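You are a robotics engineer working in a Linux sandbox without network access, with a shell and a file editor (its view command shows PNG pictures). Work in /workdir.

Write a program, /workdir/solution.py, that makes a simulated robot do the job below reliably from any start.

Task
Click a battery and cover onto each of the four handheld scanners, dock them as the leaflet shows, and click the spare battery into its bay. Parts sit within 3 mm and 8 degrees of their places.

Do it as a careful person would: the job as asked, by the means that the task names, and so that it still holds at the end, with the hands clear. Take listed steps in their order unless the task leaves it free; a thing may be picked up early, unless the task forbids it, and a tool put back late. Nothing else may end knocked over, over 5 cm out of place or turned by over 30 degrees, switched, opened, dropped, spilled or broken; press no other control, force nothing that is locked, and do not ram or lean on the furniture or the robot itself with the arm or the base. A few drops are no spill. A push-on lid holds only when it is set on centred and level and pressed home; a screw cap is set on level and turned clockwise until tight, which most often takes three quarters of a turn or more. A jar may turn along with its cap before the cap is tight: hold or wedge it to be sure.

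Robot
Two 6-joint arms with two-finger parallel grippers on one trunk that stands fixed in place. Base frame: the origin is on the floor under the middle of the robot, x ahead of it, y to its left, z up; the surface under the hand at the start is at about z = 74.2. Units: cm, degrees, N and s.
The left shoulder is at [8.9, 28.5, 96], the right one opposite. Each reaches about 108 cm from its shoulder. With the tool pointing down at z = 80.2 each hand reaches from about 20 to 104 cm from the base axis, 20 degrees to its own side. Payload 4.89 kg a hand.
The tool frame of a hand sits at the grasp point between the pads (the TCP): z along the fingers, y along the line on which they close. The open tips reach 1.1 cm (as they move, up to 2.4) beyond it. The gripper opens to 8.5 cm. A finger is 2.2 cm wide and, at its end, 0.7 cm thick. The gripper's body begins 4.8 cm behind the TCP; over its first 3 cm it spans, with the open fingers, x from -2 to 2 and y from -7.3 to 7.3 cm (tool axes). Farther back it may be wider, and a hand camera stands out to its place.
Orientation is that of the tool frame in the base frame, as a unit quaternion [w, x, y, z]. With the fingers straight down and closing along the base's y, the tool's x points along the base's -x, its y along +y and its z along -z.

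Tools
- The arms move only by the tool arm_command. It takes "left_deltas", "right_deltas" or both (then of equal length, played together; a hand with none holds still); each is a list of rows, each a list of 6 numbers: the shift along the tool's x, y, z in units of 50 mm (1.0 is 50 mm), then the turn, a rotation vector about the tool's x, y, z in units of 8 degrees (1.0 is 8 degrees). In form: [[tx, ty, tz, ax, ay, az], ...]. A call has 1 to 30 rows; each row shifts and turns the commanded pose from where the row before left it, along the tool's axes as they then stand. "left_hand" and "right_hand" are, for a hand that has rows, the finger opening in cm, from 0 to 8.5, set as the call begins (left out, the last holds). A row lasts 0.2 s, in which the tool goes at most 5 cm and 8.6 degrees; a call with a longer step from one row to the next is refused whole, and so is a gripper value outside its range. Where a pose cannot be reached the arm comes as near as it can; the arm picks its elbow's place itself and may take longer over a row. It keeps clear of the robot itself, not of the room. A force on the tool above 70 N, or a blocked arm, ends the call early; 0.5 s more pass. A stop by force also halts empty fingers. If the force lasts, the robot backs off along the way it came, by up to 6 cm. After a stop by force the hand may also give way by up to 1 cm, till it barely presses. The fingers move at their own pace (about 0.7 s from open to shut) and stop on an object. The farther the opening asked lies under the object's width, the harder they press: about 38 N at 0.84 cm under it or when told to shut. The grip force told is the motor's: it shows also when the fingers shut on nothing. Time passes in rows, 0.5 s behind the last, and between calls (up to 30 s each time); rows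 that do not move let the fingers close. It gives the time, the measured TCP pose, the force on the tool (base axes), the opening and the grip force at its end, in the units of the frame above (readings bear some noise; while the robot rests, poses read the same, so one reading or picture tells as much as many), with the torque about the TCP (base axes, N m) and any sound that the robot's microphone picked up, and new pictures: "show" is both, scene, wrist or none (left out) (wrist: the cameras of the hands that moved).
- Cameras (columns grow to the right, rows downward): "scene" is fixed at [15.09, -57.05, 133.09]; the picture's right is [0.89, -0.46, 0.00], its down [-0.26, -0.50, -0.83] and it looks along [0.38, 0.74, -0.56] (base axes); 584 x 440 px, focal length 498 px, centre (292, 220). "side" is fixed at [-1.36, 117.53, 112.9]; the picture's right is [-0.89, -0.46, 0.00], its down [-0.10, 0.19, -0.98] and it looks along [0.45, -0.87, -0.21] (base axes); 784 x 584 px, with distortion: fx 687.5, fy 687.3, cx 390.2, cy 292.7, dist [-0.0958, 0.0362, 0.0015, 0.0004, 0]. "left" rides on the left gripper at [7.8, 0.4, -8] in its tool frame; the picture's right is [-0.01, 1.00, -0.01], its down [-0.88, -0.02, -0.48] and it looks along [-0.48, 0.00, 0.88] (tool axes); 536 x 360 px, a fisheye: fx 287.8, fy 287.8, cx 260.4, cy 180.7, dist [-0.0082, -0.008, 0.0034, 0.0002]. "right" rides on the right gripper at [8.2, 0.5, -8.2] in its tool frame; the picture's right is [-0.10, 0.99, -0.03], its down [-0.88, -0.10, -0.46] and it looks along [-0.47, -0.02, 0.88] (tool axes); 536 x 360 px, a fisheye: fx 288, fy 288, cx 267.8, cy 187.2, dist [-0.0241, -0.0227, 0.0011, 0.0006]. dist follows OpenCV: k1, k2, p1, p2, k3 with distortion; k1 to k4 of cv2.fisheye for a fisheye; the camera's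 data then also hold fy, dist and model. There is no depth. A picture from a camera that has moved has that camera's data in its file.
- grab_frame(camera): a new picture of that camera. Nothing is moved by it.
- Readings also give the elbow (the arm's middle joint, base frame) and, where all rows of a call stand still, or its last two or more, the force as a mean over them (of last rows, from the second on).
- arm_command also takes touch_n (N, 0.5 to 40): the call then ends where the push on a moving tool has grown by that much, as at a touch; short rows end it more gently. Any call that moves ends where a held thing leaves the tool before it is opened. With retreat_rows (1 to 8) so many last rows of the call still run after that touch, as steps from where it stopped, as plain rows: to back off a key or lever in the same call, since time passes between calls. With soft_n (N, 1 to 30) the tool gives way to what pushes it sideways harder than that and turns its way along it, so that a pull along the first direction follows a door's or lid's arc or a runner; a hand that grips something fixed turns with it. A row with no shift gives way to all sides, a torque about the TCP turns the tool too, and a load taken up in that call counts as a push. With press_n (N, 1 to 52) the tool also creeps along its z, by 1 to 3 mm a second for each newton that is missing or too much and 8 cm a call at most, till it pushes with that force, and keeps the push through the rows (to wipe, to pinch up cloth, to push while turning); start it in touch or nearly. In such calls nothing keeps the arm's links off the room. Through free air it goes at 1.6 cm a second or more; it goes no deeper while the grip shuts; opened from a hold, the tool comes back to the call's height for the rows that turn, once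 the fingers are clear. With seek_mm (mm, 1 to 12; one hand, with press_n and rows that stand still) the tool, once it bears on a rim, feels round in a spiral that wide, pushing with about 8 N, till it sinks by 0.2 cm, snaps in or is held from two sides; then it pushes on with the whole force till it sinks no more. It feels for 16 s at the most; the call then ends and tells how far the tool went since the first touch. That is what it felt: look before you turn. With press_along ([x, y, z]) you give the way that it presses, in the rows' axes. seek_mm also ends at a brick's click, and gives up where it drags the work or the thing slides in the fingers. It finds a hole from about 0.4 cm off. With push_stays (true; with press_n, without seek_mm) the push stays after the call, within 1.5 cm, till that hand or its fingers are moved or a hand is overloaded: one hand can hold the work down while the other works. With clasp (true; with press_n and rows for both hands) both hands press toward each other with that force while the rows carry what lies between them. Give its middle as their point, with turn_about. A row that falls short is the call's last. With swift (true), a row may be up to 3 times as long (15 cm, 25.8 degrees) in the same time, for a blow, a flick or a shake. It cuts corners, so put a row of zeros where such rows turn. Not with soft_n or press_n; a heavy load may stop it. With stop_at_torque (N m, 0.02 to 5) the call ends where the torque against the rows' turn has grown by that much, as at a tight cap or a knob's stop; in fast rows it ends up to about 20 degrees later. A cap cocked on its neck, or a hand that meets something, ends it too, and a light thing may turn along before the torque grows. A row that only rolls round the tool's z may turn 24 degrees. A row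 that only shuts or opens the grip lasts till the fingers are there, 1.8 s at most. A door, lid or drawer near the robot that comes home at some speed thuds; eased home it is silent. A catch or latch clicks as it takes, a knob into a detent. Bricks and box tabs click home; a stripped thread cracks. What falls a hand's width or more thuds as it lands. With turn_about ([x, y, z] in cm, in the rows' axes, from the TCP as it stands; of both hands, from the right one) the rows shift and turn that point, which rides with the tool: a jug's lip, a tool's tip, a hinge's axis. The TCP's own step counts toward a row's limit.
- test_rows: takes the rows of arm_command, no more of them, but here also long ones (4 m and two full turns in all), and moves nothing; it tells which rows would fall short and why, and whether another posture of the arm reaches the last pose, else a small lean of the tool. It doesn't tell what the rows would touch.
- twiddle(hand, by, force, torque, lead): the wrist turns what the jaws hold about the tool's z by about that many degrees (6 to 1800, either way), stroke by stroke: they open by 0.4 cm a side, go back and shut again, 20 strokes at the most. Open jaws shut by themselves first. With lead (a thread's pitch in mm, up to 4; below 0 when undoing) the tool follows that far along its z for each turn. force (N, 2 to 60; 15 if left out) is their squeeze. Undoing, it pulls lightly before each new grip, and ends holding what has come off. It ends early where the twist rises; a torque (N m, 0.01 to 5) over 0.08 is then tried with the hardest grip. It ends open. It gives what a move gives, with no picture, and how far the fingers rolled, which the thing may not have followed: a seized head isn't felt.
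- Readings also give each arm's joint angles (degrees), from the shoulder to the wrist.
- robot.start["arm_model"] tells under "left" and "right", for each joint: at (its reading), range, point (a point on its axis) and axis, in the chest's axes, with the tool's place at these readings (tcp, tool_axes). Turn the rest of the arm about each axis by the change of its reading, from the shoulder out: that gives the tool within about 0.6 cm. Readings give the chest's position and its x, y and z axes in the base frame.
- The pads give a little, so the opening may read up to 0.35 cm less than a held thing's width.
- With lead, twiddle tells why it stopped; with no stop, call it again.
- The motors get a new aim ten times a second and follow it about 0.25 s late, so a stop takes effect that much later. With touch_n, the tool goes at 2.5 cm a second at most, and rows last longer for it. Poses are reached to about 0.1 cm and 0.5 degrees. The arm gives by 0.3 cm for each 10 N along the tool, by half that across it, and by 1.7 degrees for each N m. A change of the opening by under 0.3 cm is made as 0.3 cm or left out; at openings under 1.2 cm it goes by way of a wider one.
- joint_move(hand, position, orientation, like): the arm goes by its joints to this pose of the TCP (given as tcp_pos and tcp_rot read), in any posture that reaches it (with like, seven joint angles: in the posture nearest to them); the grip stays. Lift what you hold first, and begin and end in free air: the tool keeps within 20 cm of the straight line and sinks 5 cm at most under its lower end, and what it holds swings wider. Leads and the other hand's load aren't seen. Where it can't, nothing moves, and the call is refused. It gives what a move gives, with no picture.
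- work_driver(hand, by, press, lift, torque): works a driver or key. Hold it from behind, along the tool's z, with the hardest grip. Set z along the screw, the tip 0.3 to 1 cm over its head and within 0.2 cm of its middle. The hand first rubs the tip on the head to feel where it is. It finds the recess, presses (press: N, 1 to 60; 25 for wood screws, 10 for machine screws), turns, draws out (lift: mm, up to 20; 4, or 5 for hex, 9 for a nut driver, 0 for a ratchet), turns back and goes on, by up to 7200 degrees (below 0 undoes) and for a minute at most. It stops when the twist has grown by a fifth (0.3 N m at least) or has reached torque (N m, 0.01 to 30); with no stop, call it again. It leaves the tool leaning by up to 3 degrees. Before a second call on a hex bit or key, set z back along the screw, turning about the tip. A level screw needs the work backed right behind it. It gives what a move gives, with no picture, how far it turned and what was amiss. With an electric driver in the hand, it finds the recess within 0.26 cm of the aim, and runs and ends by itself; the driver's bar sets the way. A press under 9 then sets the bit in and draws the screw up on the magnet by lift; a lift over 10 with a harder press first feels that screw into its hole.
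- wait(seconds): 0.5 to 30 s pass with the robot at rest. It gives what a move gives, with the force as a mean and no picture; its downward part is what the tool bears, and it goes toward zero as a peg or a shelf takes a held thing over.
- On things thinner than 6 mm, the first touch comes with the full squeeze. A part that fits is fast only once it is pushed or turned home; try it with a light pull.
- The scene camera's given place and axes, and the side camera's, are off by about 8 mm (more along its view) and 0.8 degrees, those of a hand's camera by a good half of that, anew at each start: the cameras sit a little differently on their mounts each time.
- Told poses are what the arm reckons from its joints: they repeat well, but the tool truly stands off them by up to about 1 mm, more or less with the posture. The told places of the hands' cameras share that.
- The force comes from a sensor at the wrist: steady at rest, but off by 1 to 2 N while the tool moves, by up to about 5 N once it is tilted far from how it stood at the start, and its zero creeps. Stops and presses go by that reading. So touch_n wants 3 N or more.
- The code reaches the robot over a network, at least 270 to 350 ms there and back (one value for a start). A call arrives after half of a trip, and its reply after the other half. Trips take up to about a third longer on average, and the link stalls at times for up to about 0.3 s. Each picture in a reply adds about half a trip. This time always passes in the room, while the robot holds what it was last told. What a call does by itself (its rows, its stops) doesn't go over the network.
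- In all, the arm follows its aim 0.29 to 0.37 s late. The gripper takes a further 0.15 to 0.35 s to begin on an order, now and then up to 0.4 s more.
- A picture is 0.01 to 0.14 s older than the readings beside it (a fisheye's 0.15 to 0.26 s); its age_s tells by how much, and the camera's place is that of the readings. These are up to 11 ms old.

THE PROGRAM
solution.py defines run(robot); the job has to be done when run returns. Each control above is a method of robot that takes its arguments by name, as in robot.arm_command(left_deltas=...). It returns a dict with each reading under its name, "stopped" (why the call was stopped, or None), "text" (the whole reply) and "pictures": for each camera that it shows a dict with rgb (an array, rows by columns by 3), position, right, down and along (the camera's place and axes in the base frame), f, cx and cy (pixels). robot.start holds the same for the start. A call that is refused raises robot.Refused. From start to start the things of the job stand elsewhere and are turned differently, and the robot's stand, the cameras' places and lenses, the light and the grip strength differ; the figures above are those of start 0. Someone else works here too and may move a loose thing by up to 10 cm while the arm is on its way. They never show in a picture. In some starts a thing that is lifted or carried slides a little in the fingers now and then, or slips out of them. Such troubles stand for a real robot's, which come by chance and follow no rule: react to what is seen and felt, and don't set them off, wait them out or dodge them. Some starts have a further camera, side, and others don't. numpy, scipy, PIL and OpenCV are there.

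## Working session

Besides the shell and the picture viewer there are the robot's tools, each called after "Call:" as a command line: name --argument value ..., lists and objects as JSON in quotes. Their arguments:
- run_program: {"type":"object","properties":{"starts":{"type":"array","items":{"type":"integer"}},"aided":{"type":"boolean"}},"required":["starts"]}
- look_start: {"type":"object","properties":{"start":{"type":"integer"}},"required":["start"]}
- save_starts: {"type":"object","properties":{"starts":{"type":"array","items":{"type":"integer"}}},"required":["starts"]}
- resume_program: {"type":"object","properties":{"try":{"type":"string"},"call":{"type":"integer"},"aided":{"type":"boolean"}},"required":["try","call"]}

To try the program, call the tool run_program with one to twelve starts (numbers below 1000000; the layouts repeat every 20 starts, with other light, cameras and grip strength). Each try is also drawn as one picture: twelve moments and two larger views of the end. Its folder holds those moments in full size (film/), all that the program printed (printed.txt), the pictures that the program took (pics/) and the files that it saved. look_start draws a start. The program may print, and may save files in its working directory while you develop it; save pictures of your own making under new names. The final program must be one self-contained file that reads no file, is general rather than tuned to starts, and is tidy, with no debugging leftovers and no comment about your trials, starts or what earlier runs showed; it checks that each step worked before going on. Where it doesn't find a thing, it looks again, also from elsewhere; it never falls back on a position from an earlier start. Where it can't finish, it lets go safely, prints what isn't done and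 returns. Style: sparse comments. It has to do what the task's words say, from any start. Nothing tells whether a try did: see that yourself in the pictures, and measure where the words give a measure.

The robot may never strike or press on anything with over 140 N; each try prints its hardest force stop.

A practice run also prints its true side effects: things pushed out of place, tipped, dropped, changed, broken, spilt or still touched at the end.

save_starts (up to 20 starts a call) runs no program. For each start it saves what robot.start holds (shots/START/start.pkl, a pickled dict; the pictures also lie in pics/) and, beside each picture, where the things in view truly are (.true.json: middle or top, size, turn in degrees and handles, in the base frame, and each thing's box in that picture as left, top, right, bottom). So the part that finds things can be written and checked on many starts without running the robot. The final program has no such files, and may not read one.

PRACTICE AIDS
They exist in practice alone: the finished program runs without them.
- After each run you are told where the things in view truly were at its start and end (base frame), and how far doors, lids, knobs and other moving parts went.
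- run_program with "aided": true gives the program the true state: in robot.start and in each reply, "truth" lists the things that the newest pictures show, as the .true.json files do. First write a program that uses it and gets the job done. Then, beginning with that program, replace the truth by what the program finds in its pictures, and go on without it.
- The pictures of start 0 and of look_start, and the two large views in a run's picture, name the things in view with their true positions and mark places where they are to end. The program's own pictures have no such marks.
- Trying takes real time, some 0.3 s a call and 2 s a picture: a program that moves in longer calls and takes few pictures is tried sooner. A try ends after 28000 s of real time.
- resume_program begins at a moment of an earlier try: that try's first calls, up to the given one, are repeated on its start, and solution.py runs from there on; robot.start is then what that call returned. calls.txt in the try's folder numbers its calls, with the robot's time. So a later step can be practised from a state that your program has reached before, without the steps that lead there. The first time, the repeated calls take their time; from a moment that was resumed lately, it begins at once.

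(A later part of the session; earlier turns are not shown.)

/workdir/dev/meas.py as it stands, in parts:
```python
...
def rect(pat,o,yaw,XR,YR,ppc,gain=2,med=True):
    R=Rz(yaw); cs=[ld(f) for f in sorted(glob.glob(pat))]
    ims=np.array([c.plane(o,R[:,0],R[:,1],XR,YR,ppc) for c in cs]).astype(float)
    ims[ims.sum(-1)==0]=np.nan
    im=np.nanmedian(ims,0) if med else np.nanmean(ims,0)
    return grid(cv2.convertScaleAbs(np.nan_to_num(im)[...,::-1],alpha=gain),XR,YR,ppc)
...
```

View /workdir/tmp/m1.png

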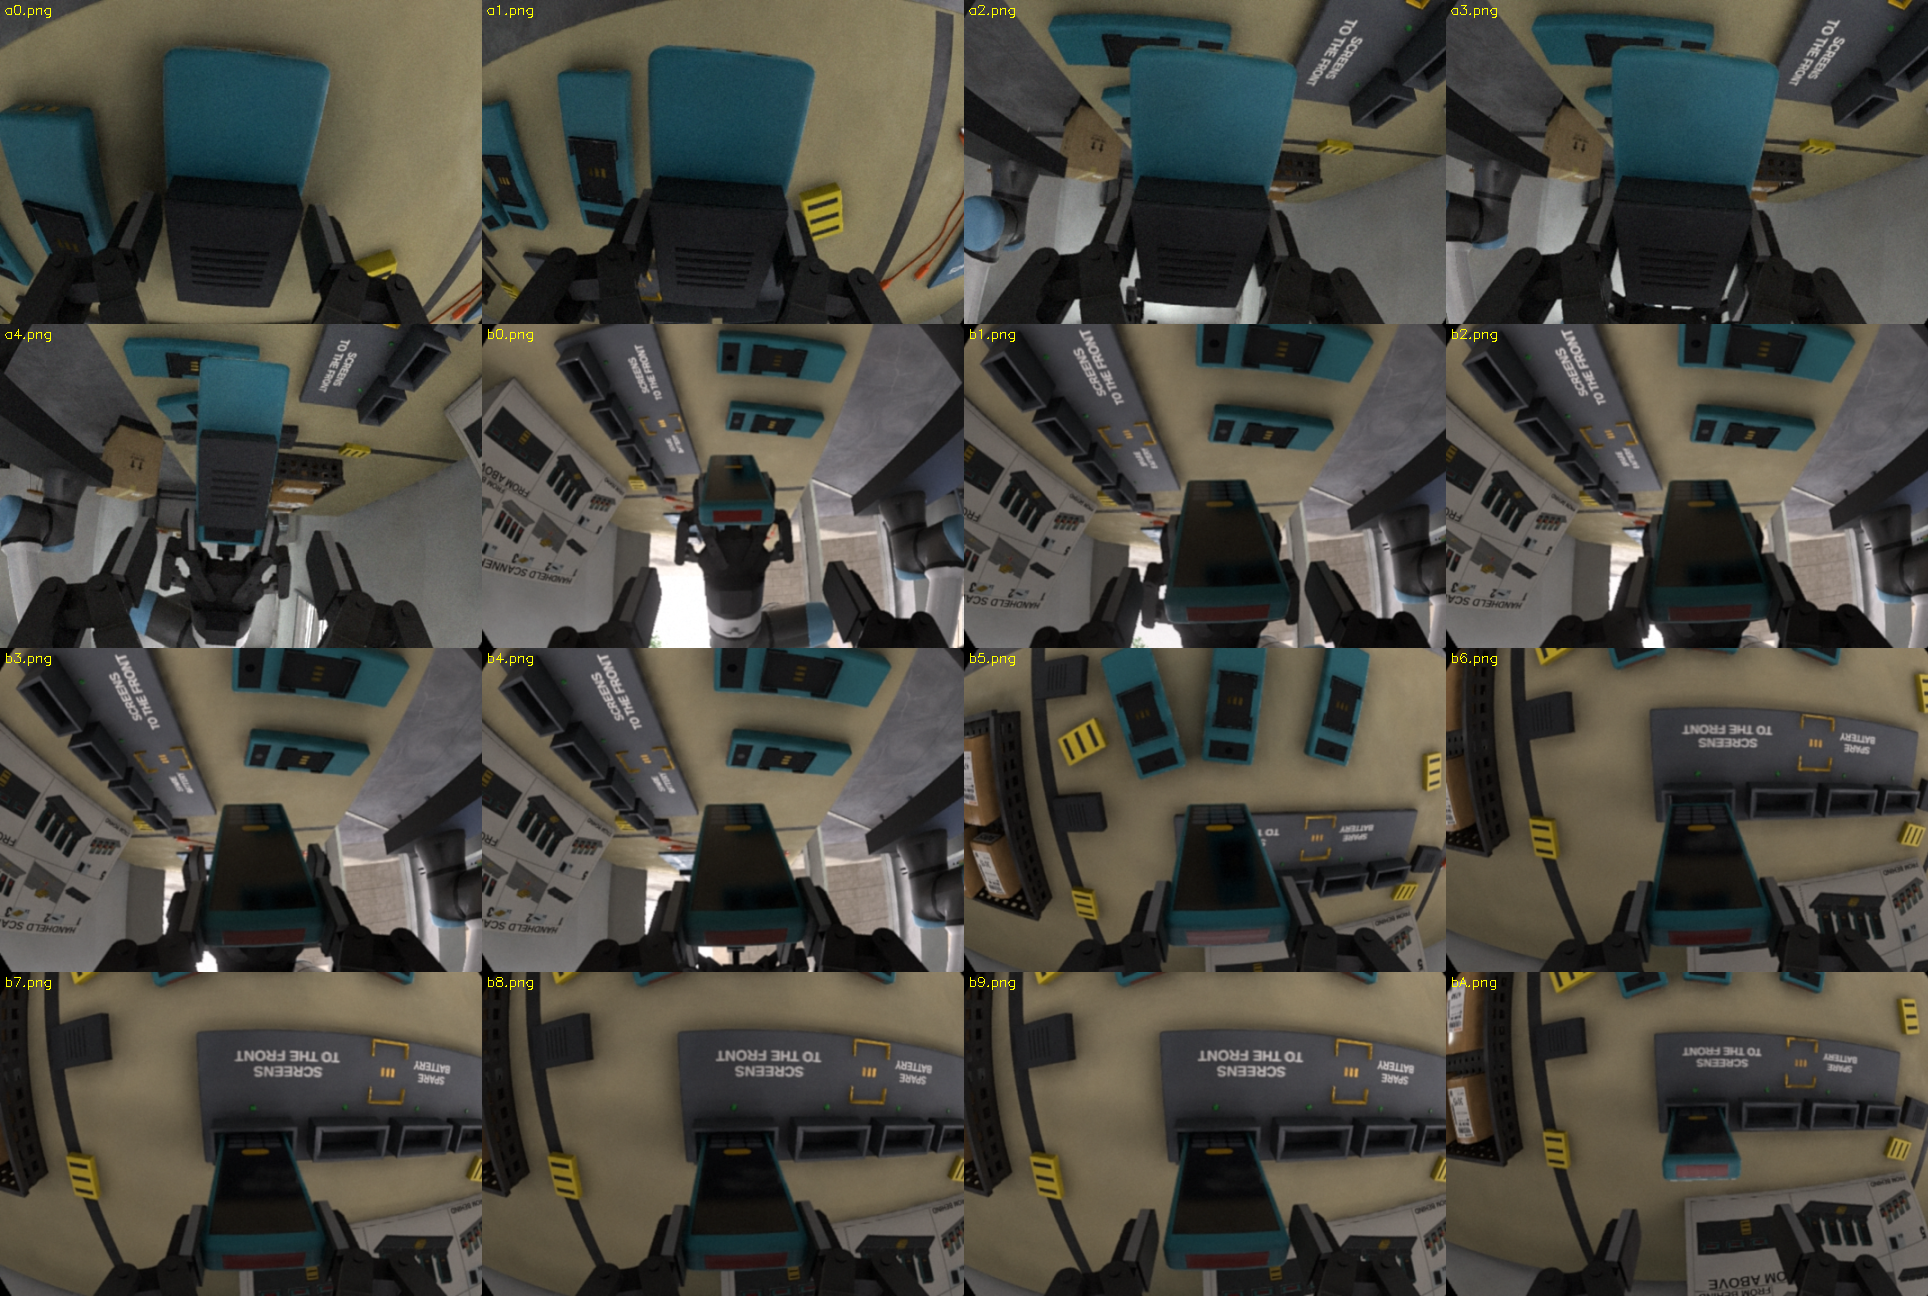

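View /workdir/tmp/m2.png

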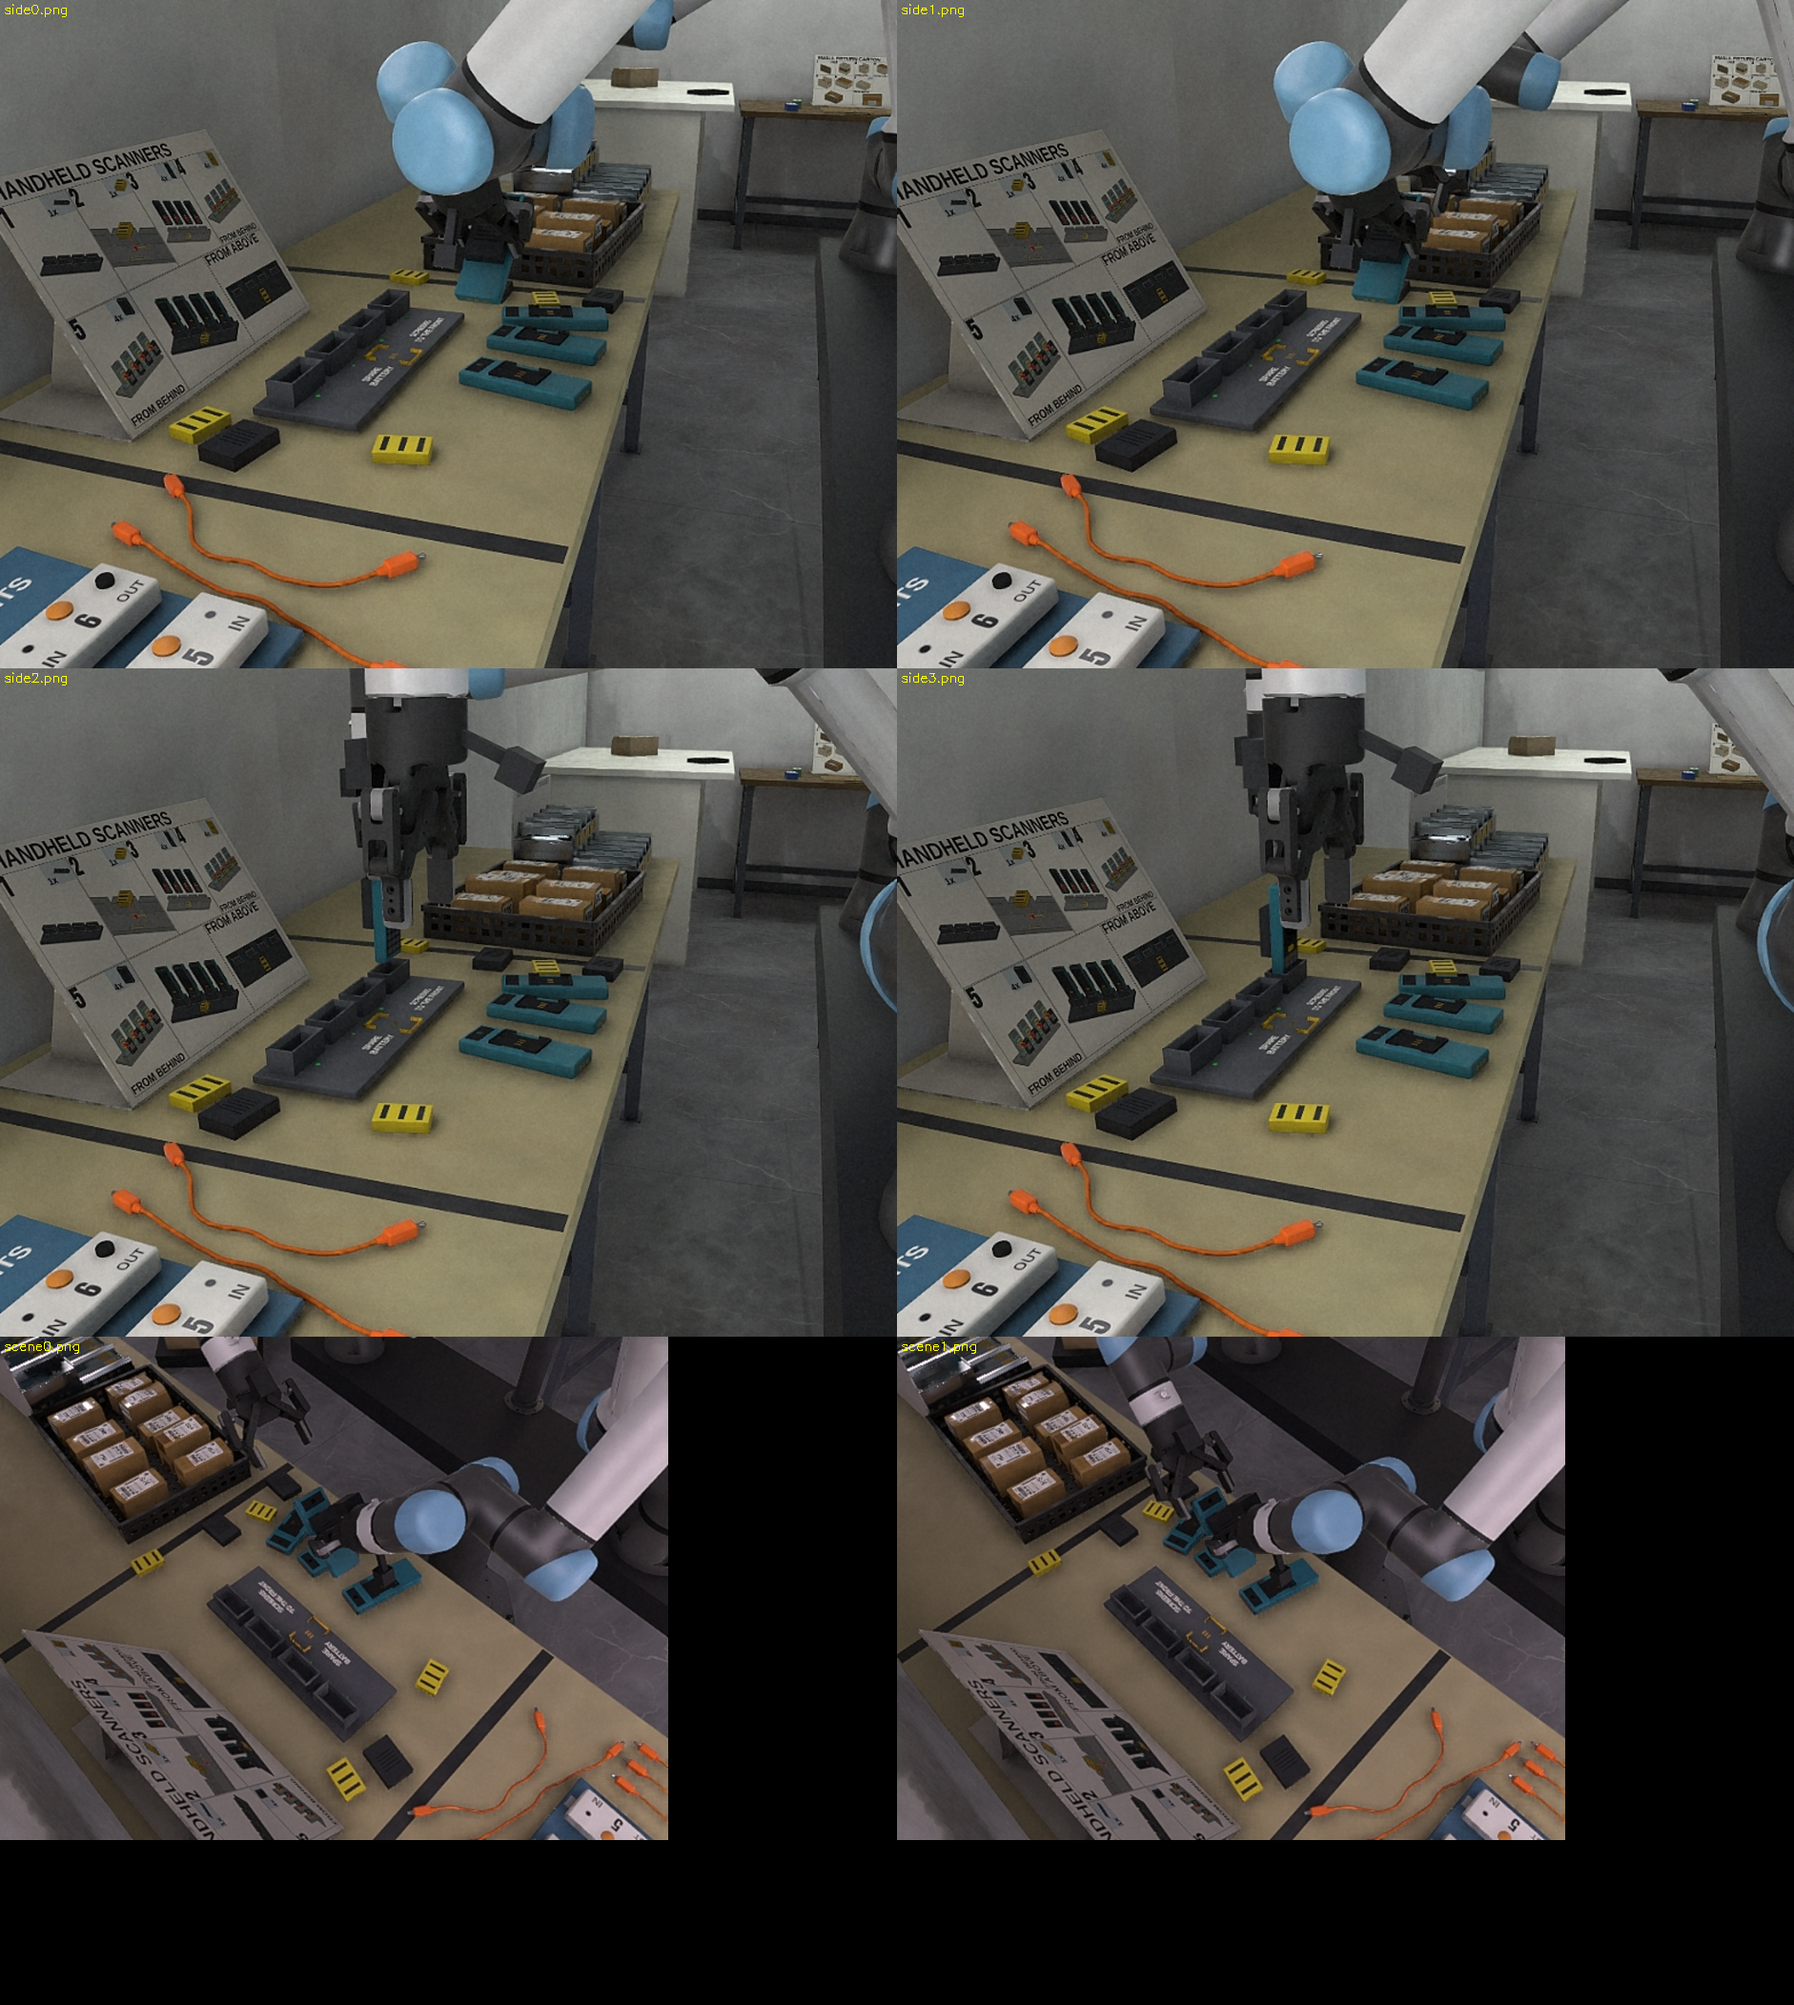

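```bash
cd /workdir; cat > dev/meas2.py <<'E'
import sys; sys.path.insert(0,'dev')
from meas import *
L=[rect('runs/004_start11/[sb]0[0-6].pkl',[45.2,35.3,z],0,(-3,3),(-4,4),70,1.3) for z in (75.9,76.0,76.1,76.2)]
M=[rect('runs/004_start11/b0[0-6].pkl',[53.5,45.5,z],132,(-3,3),(-4,4),70,3) for z in (76.3,76.4,76.5,76.6)]
cv2.imwrite('tmp/m1.png',np.vstack([np.hstack(L),np.hstack(M)]))
ims=[]
for f in ('b6','b9','bA','b0'):
    im=cv2.imread(f'runs/007_start11/{f}.png')[120:360,160:400]
    ims.append(cv2.resize(cv2.convertScaleAbs(im,alpha=2.5),None,fx=3.5,fy=3.5,interpolation=cv2.INTER_CUBIC))
cv2.imwrite('tmp/m2.png',np.vstack([np.hstack(ims[:2]),np.hstack(ims[2:])]))
E
python3 dev/meas2.py
```

```text
(no output)
```

View /workdir/tmp/m1.png

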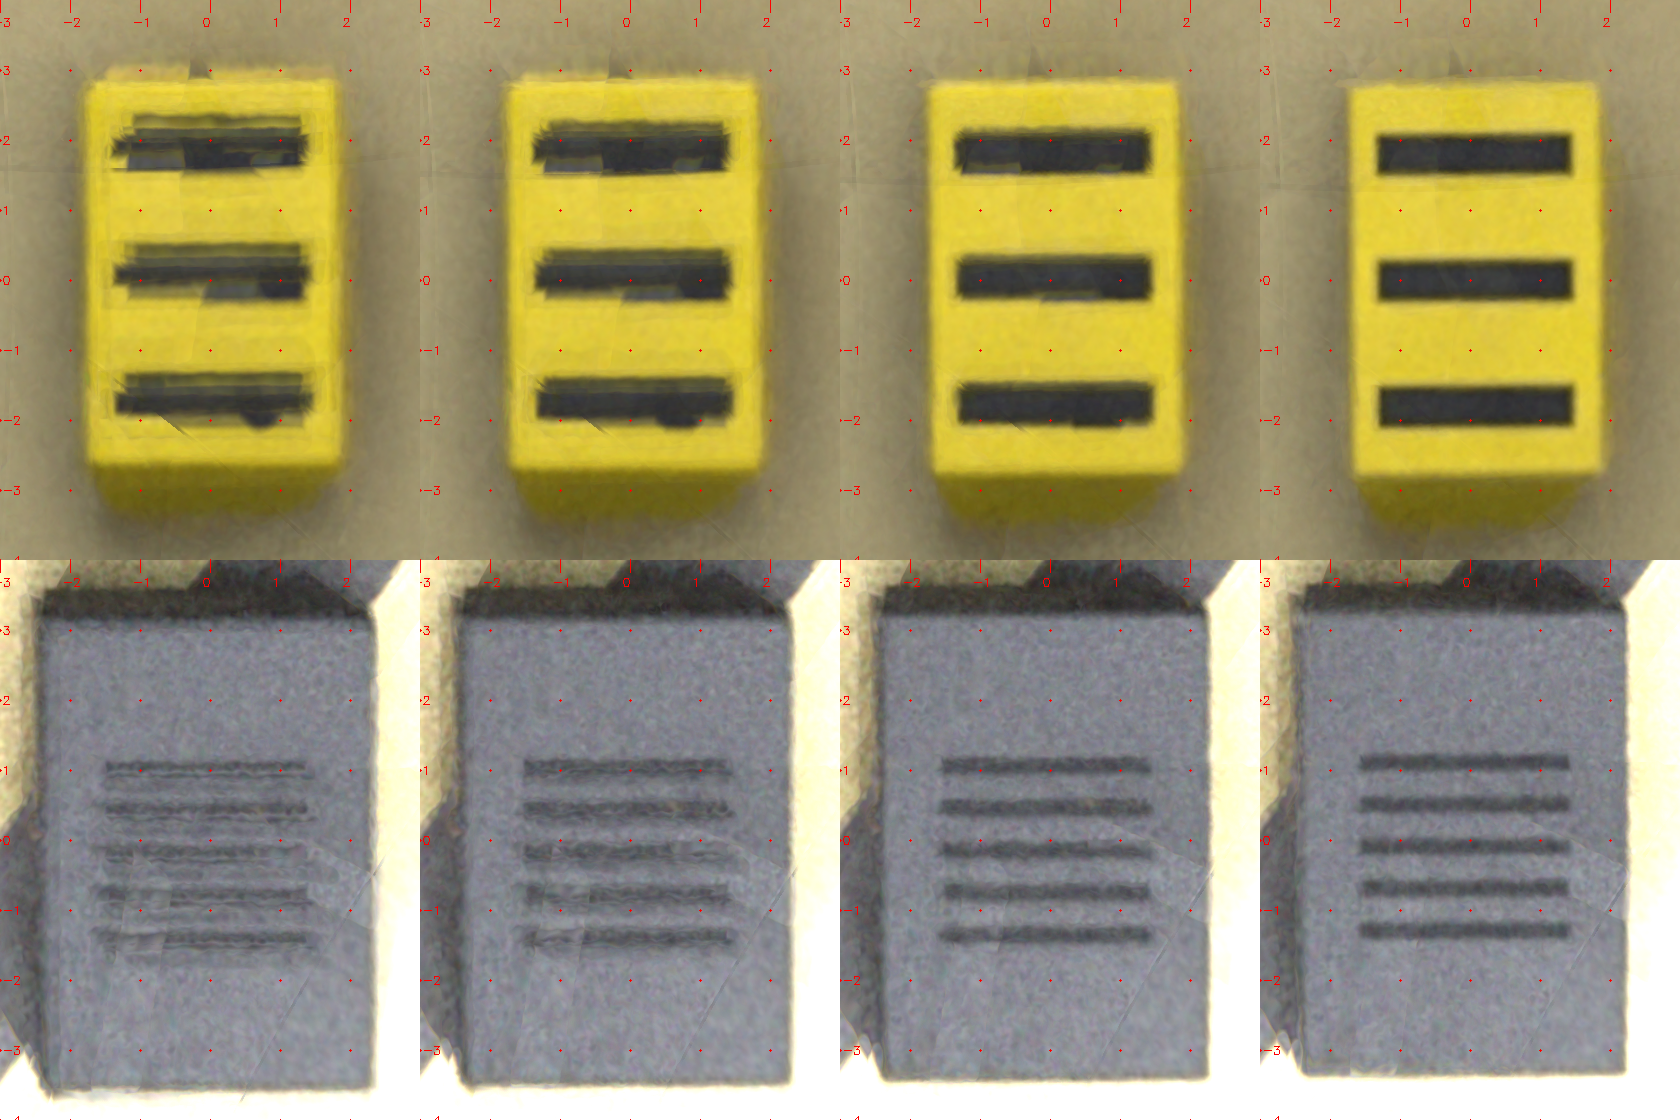

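View /workdir/tmp/m2.png

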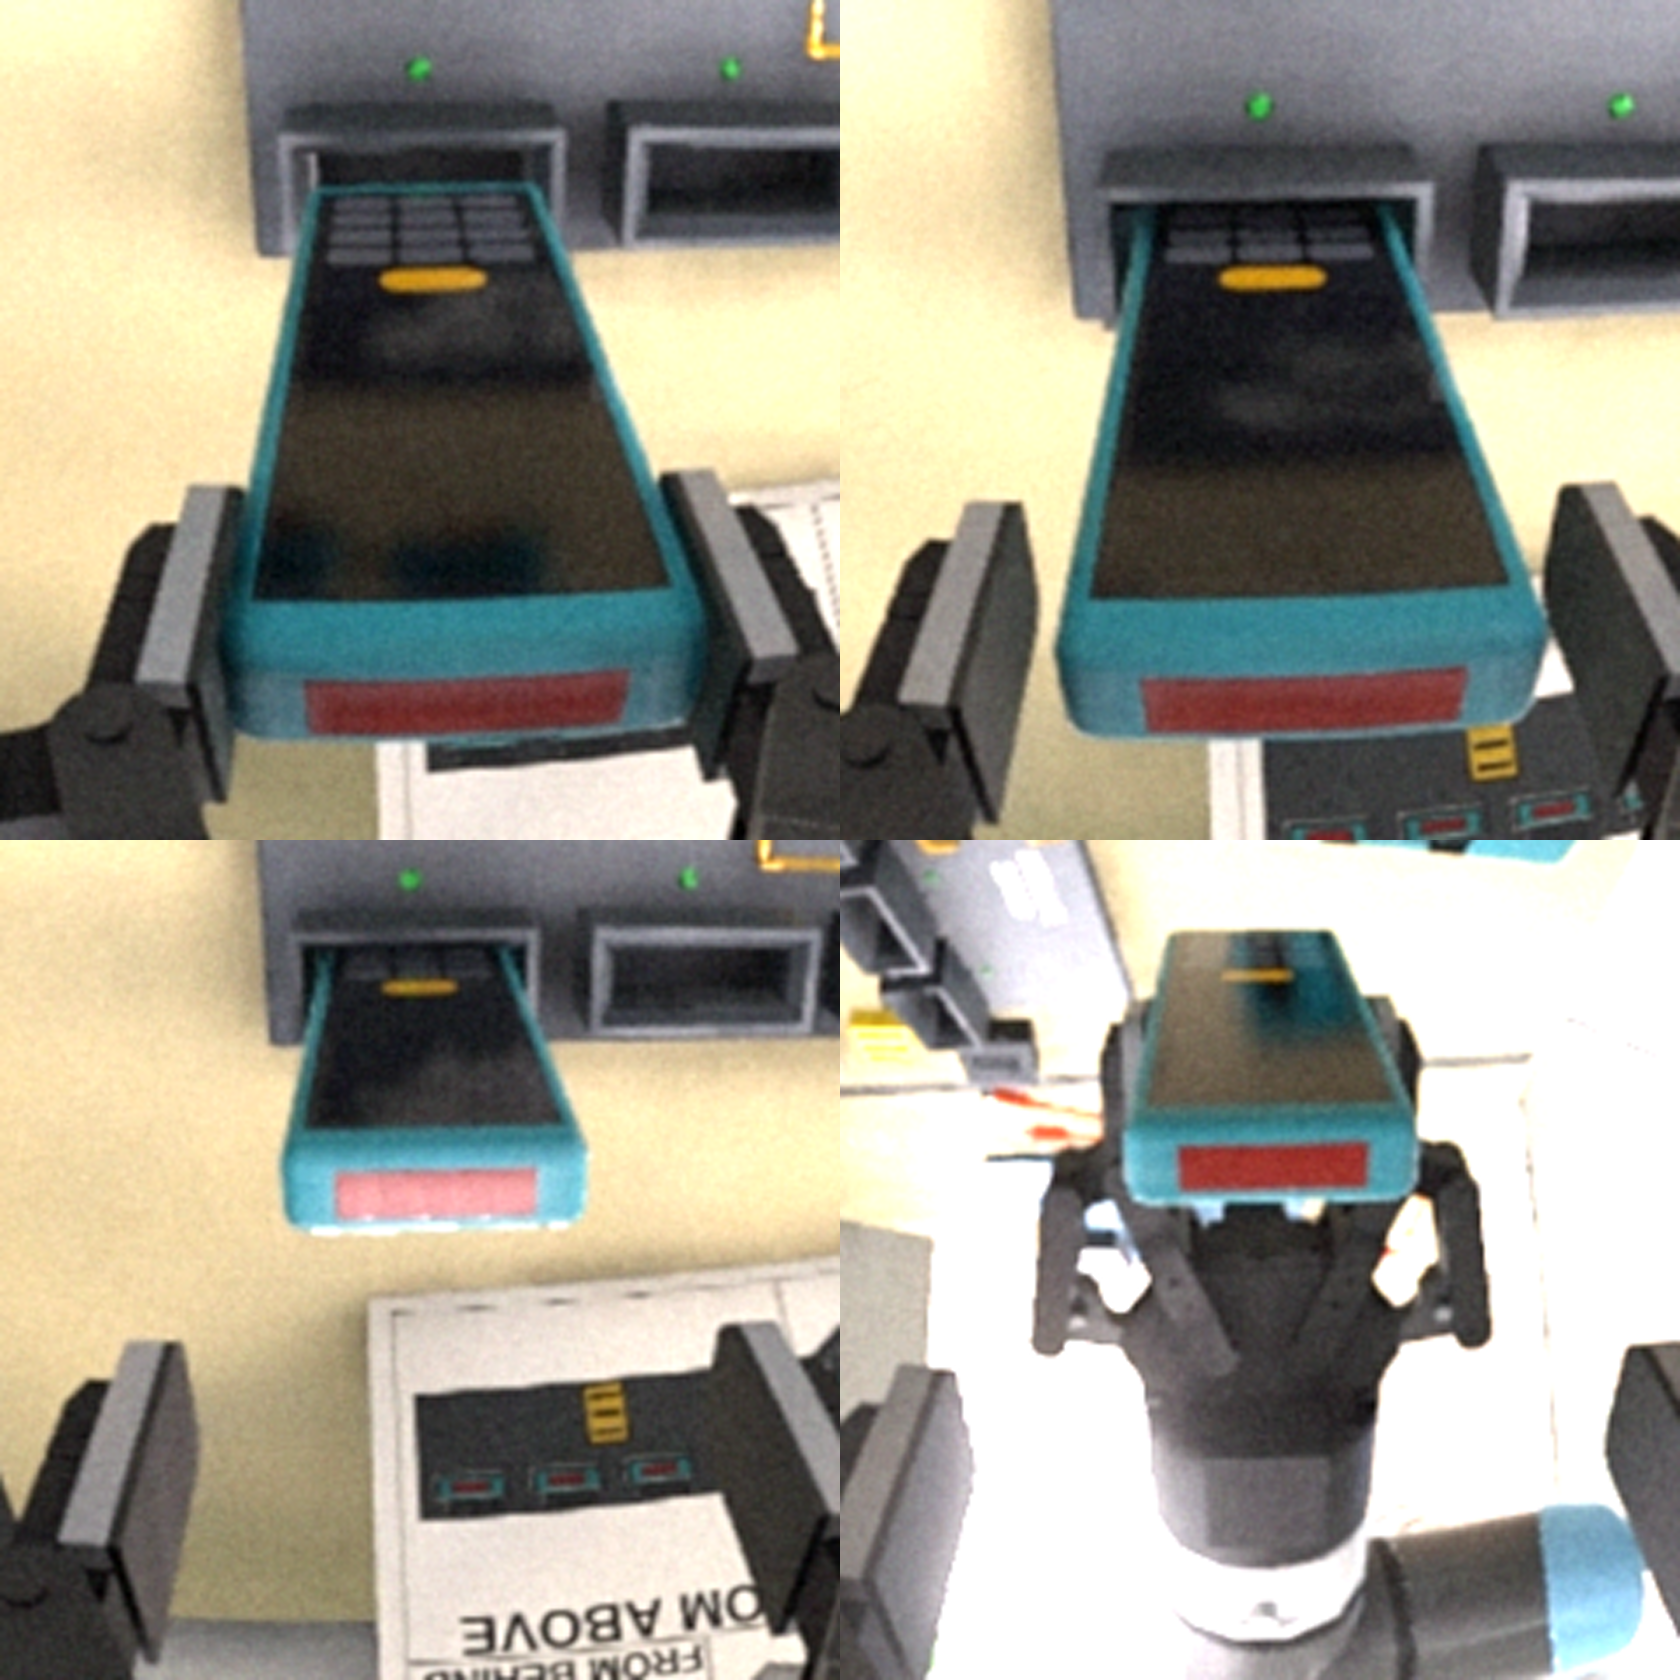

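```bash
cd /workdir && ls -la . dev runs tmp shots | head -150 && cat dev/base.py dev/cam0.py
```

```text
.:
total 40
drwxr-xr-x  8 agent agent 4096 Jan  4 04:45 .
drwxr-xr-x 22 root  root  4096 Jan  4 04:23 ..
drwxr-xr-x  2 agent agent 4096 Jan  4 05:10 dev
drwxr-xr-x  2 agent agent 4096 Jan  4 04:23 pics
drwxr-xr-x  7 agent agent 4096 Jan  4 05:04 runs
drwxr-xr-x 42 agent agent 4096 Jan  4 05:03 shots
-rw-r--r--  1 agent agent 4519 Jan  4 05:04 solution.py
drwxr-xr-x  3 agent agent 4096 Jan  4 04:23 start0
drwxr-xr-x  2 agent agent 4096 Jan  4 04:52 tmp

dev:
total 48
drwxr-xr-x 2 agent agent 4096 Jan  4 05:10 .
drwxr-xr-x 8 agent agent 4096 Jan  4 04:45 ..
-rw-r--r-- 1 agent agent 1891 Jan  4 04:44 base.py
-rw-r--r-- 1 agent agent 2218 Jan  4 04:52 calib0.py
-rw-r--r-- 1 agent agent 1953 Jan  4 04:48 cam0.py
-rw-r--r-- 1 agent agent 1177 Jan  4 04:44 ex1.py
-rw-r--r-- 1 agent agent 1752 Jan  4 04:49 ex2.py
-rw-r--r-- 1 agent agent 1757 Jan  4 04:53 ex3.py
-rw-r--r-- 1 agent agent 2628 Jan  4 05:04 ex4.py
-rw-r--r-- 1 agent agent 1445 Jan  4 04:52 meas.py
-rw-r--r-- 1 agent agent  633 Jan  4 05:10 meas2.py
-rw-r--r-- 1 agent agent  792 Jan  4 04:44 montage.py

runs:
total 28
drwxr-xr-x 7 agent agent 4096 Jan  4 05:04 .
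drwxr-xr-x 8 agent agent 4096 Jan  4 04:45 ..
drwxr-xr-x 4 agent agent 4096 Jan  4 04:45 002_start0
drwxr-xr-x 3 agent agent 4096 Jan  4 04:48 003_start9
drwxr-xr-x 4 agent agent 4096 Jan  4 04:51 004_start11
drwxr-xr-x 4 agent agent 4096 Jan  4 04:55 005_start11
drwxr-xr-x 4 agent agent 4096 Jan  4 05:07 007_start11

shots:
total 168
drwxr-xr-x 42 agent agent 4096 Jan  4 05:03 .
drwxr-xr-x  8 agent agent 4096 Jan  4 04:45 ..
drwxr-xr-x  3 agent agent 4096 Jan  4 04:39 0
drwxr-xr-x  3 agent agent 4096 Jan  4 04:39 1
drwxr-xr-x  3 agent agent 4096 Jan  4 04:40 10
drwxr-xr-x  3 agent agent 4096 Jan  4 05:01 1001
drwxr-xr-x  3 agent agent 4096 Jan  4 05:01 1009
drwxr-xr-x  3 agent agent 4096 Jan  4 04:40 11
drwxr-xr-x  3 agent agent 4096 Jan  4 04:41 12
drwxr-xr-x  3 agent agent 4096 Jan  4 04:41 13
drwxr-xr-x  3 agent agent 4096 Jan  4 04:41 14
drwxr-xr-x  3 agent agent 4096 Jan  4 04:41 15
drwxr-xr-x  3 agent agent 4096 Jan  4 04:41 16
drwxr-xr-x  3 agent agent 4096 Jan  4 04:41 17
drwxr-xr-x  3 agent agent 4096 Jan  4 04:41 18
drwxr-xr-x  3 agent agent 4096 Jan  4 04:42 19
drwxr-xr-x  3 agent agent 4096 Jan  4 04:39 2
drwxr-xr-x  3 agent agent 4096 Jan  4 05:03 20
drwxr-xr-x  3 agent agent 4096 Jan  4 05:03 21
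drwxr-xr-x  3 agent agent 4096 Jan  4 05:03 22
drwxr-xr-x  3 agent agent 4096 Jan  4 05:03 23
drwxr-xr-x  3 agent agent 4096 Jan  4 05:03 24
drwxr-xr-x  3 agent agent 4096 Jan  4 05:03 25
drwxr-xr-x  3 agent agent 4096 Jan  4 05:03 26
drwxr-xr-x  3 agent agent 4096 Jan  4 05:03 27
drwxr-xr-x  3 agent agent 4096 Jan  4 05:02 28
drwxr-xr-x  3 agent agent 4096 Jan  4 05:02 29
drwxr-xr-x  3 agent agent 4096 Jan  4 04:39 3
drwxr-xr-x  3 agent agent 4096 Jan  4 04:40 4
drwxr-xr-x  3 agent agent 4096 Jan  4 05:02 40
drwxr-xr-x  3 agent agent 4096 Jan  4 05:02 41
drwxr-xr-x  3 agent agent 4096 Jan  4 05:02 42
drwxr-xr-x  3 agent agent 4096 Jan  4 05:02 43
drwxr-xr-x  3 agent agent 4096 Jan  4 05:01 49
drwxr-xr-x  3 agent agent 4096 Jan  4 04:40 5
drwxr-xr-x  3 agent agent 4096 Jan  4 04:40 6
drwxr-xr-x  3 agent agent 4096 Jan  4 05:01 60
drwxr-xr-x  3 agent agent 4096 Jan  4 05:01 61
drwxr-xr-x  3 agent agent 4096 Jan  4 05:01 69
drwxr-xr-x  3 agent agent 4096 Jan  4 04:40 7
drwxr-xr-x  3 agent agent 4096 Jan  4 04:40 8
drwxr-xr-x  3 agent agent 4096 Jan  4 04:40 9

tmp:
total 7240
drwxr-xr-x 2 agent agent    4096 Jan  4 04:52 .
drwxr-xr-x 8 agent agent    4096 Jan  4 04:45 ..
-rw-r--r-- 1 agent agent 1256042 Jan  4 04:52 dock_76.png
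-rw-r--r-- 1 agent agent 1352018 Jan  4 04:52 dock_79.png
-rw-r--r-- 1 agent agent     176 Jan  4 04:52 he11.npy
-rw-r--r-- 1 agent agent 1795359 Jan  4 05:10 m1.png
-rw-r--r-- 1 agent agent 2986245 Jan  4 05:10 m2.png
import numpy as np, cv2, pickle, json
from scipy.spatial.transform import Rotation as Rot
def quatR(q): return Rot.from_quat([q[1],q[2],q[3],q[0]]).as_matrix()
def Rq(R):
    x,y,z,w=Rot.from_matrix(R).as_quat(); return [w,x,y,z]
def Rz(a): return Rot.from_euler('z',a,degrees=True).as_matrix()
def Ry(a): return Rot.from_euler('y',a,degrees=True).as_matrix()
def Rx(a): return Rot.from_euler('x',a,degrees=True).as_matrix()
DOWN=np.diag([-1.,1,-1])
def down(yaw=0,pitch=0): return Rz(yaw)@DOWN@Ry(pitch)
class Bot:
    def __init__(s,robot):
        s.r=robot; s.last=robot.start; s.n=0; s.log=[]
    def pose(s,h): return np.array(s.last[h+'_tcp_pos'],float),quatR(s.last[h+'_tcp_rot'])
    def call(s,name,**k):
        o=getattr(s.r,name)(**k)
        if 'left_tcp_pos' in o: s.last=o
        return o
    def rows(s,p0,R0,p,R,step=4.5,ang=8):
        rv=Rot.from_matrix(R0.T@R).as_rotvec(); n=max(1,int(np.ceil(max(np.linalg.norm(p-p0)/step,np.degrees(np.linalg.norm(rv))/ang))))
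        out=[]
        for i in range(n):
            Ri=R0@Rot.from_rotvec(rv*i/n).as_matrix()
            out.append([float(v) for v in np.r_[Ri.T@(p-p0)/n/5,np.degrees(rv)/n/8]])
        return out
    def move(s,h,p,R=None,op=None,step=4.5,**k):
        p0,R0=s.pose(h); R=R0 if R is None else R
        rows=s.rows(p0,R0,np.array(p,float),R,step)
        while rows:
            a={h+'_deltas':rows[:30]}; rows=rows[30:]
            if op is not None: a[h+'_hand']=op
            o=s.call('arm_command',**a,**k)
            if o['stopped']: print('stopped',o['stopped']); break
        return o
    def shot(s,h,name):
        o=s.r.grab_frame(camera=h); pic=o['pictures'][h]
        cv2.imwrite(name+'.png',pic['rgb'][...,::-1])
        d=dict(pic); d['tcp']=s.pose(h) if h in('left','right') else None
        d['truth']=o.get('truth')
        pickle.dump(d,open(name+'.pkl','wb'))
        return o
import numpy as np, cv2, pickle
from base import *
class Cam:
    def __init__(s,pic):
        s.rgb=pic['rgb']; s.p=np.array(pic['position'],float)
        R=np.c_[pic['right'],pic['down'],pic['along']]; u,_,v=np.linalg.svd(R); s.R=u@v
        s.f=np.array([pic['f'],pic.get('fy',pic['f'])]); s.c=np.array([pic['cx'],pic['cy']]); s.k=pic.get('dist'); s.model=pic.get('model')
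    def project(s,P):
        q=(np.asarray(P,float)-s.p)@s.R
        if s.model=='fisheye':
            r=np.hypot(q[...,0],q[...,1])+1e-12; t=np.arctan2(r,q[...,2]); t2=t*t; k=s.k
            d=t*(1+t2*(k[0]+t2*(k[1]+t2*(k[2]+t2*k[3]))))
            return q[...,:2]*(d/r)[...,None]*s.f+s.c
        x=q[...,:2]/q[...,2:]
        if s.model=='radial':
            k=s.k; r2=(x**2).sum(-1,keepdims=True); a,b=x[...,:1],x[...,1:]
            x=x*(1+r2*(k[0]+r2*(k[1]+r2*k[4])))+np.concatenate([2*k[2]*a*b+k[3]*(r2+2*a*a),k[2]*(r2+2*b*b)+2*k[3]*a*b],-1)
        return x*s.f+s.c
    def ray(s,uv):
        x=(np.asarray(uv,float)-s.c)/s.f
        if s.model=='fisheye':
            d=np.linalg.norm(x,axis=-1)+1e-12; t=d.copy(); k=s.k
            for _ in range(20):
                t2=t*t; t=d/(1+t2*(k[0]+t2*(k[1]+t2*(k[2]+t2*k[3]))))
            q=np.concatenate([x*(np.sin(t)/d)[...,None],np.cos(t)[...,None]],-1)
        else:
            q=np.concatenate([x,np.ones_like(x[...,:1])],-1); q/=np.linalg.norm(q,axis=-1,keepdims=True)
        return q@s.R.T
    def plane(s,o,ex,ey,xr,yr,ppc):
        xs=np.arange(xr[0],xr[1],1/ppc); ys=np.arange(yr[1],yr[0],-1/ppc)
        P=np.array(o)+xs[None,:,None]*np.array(ex)+ys[:,None,None]*np.array(ey)
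        uv=s.project(P).astype(np.float32)
        return cv2.remap(s.rgb,uv[...,0],uv[...,1],cv2.INTER_CUBIC)
def tri(obs):
    A=np.zeros((3,3));b=np.zeros(3)
    for c,uv in obs:
        d=c.ray(uv); M=np.eye(3)-np.outer(d,d); A+=M; b+=M@c.p
    return np.linalg.solve(A,b)
def load(f): return Cam(pickle.load(open(f,'rb')))
```

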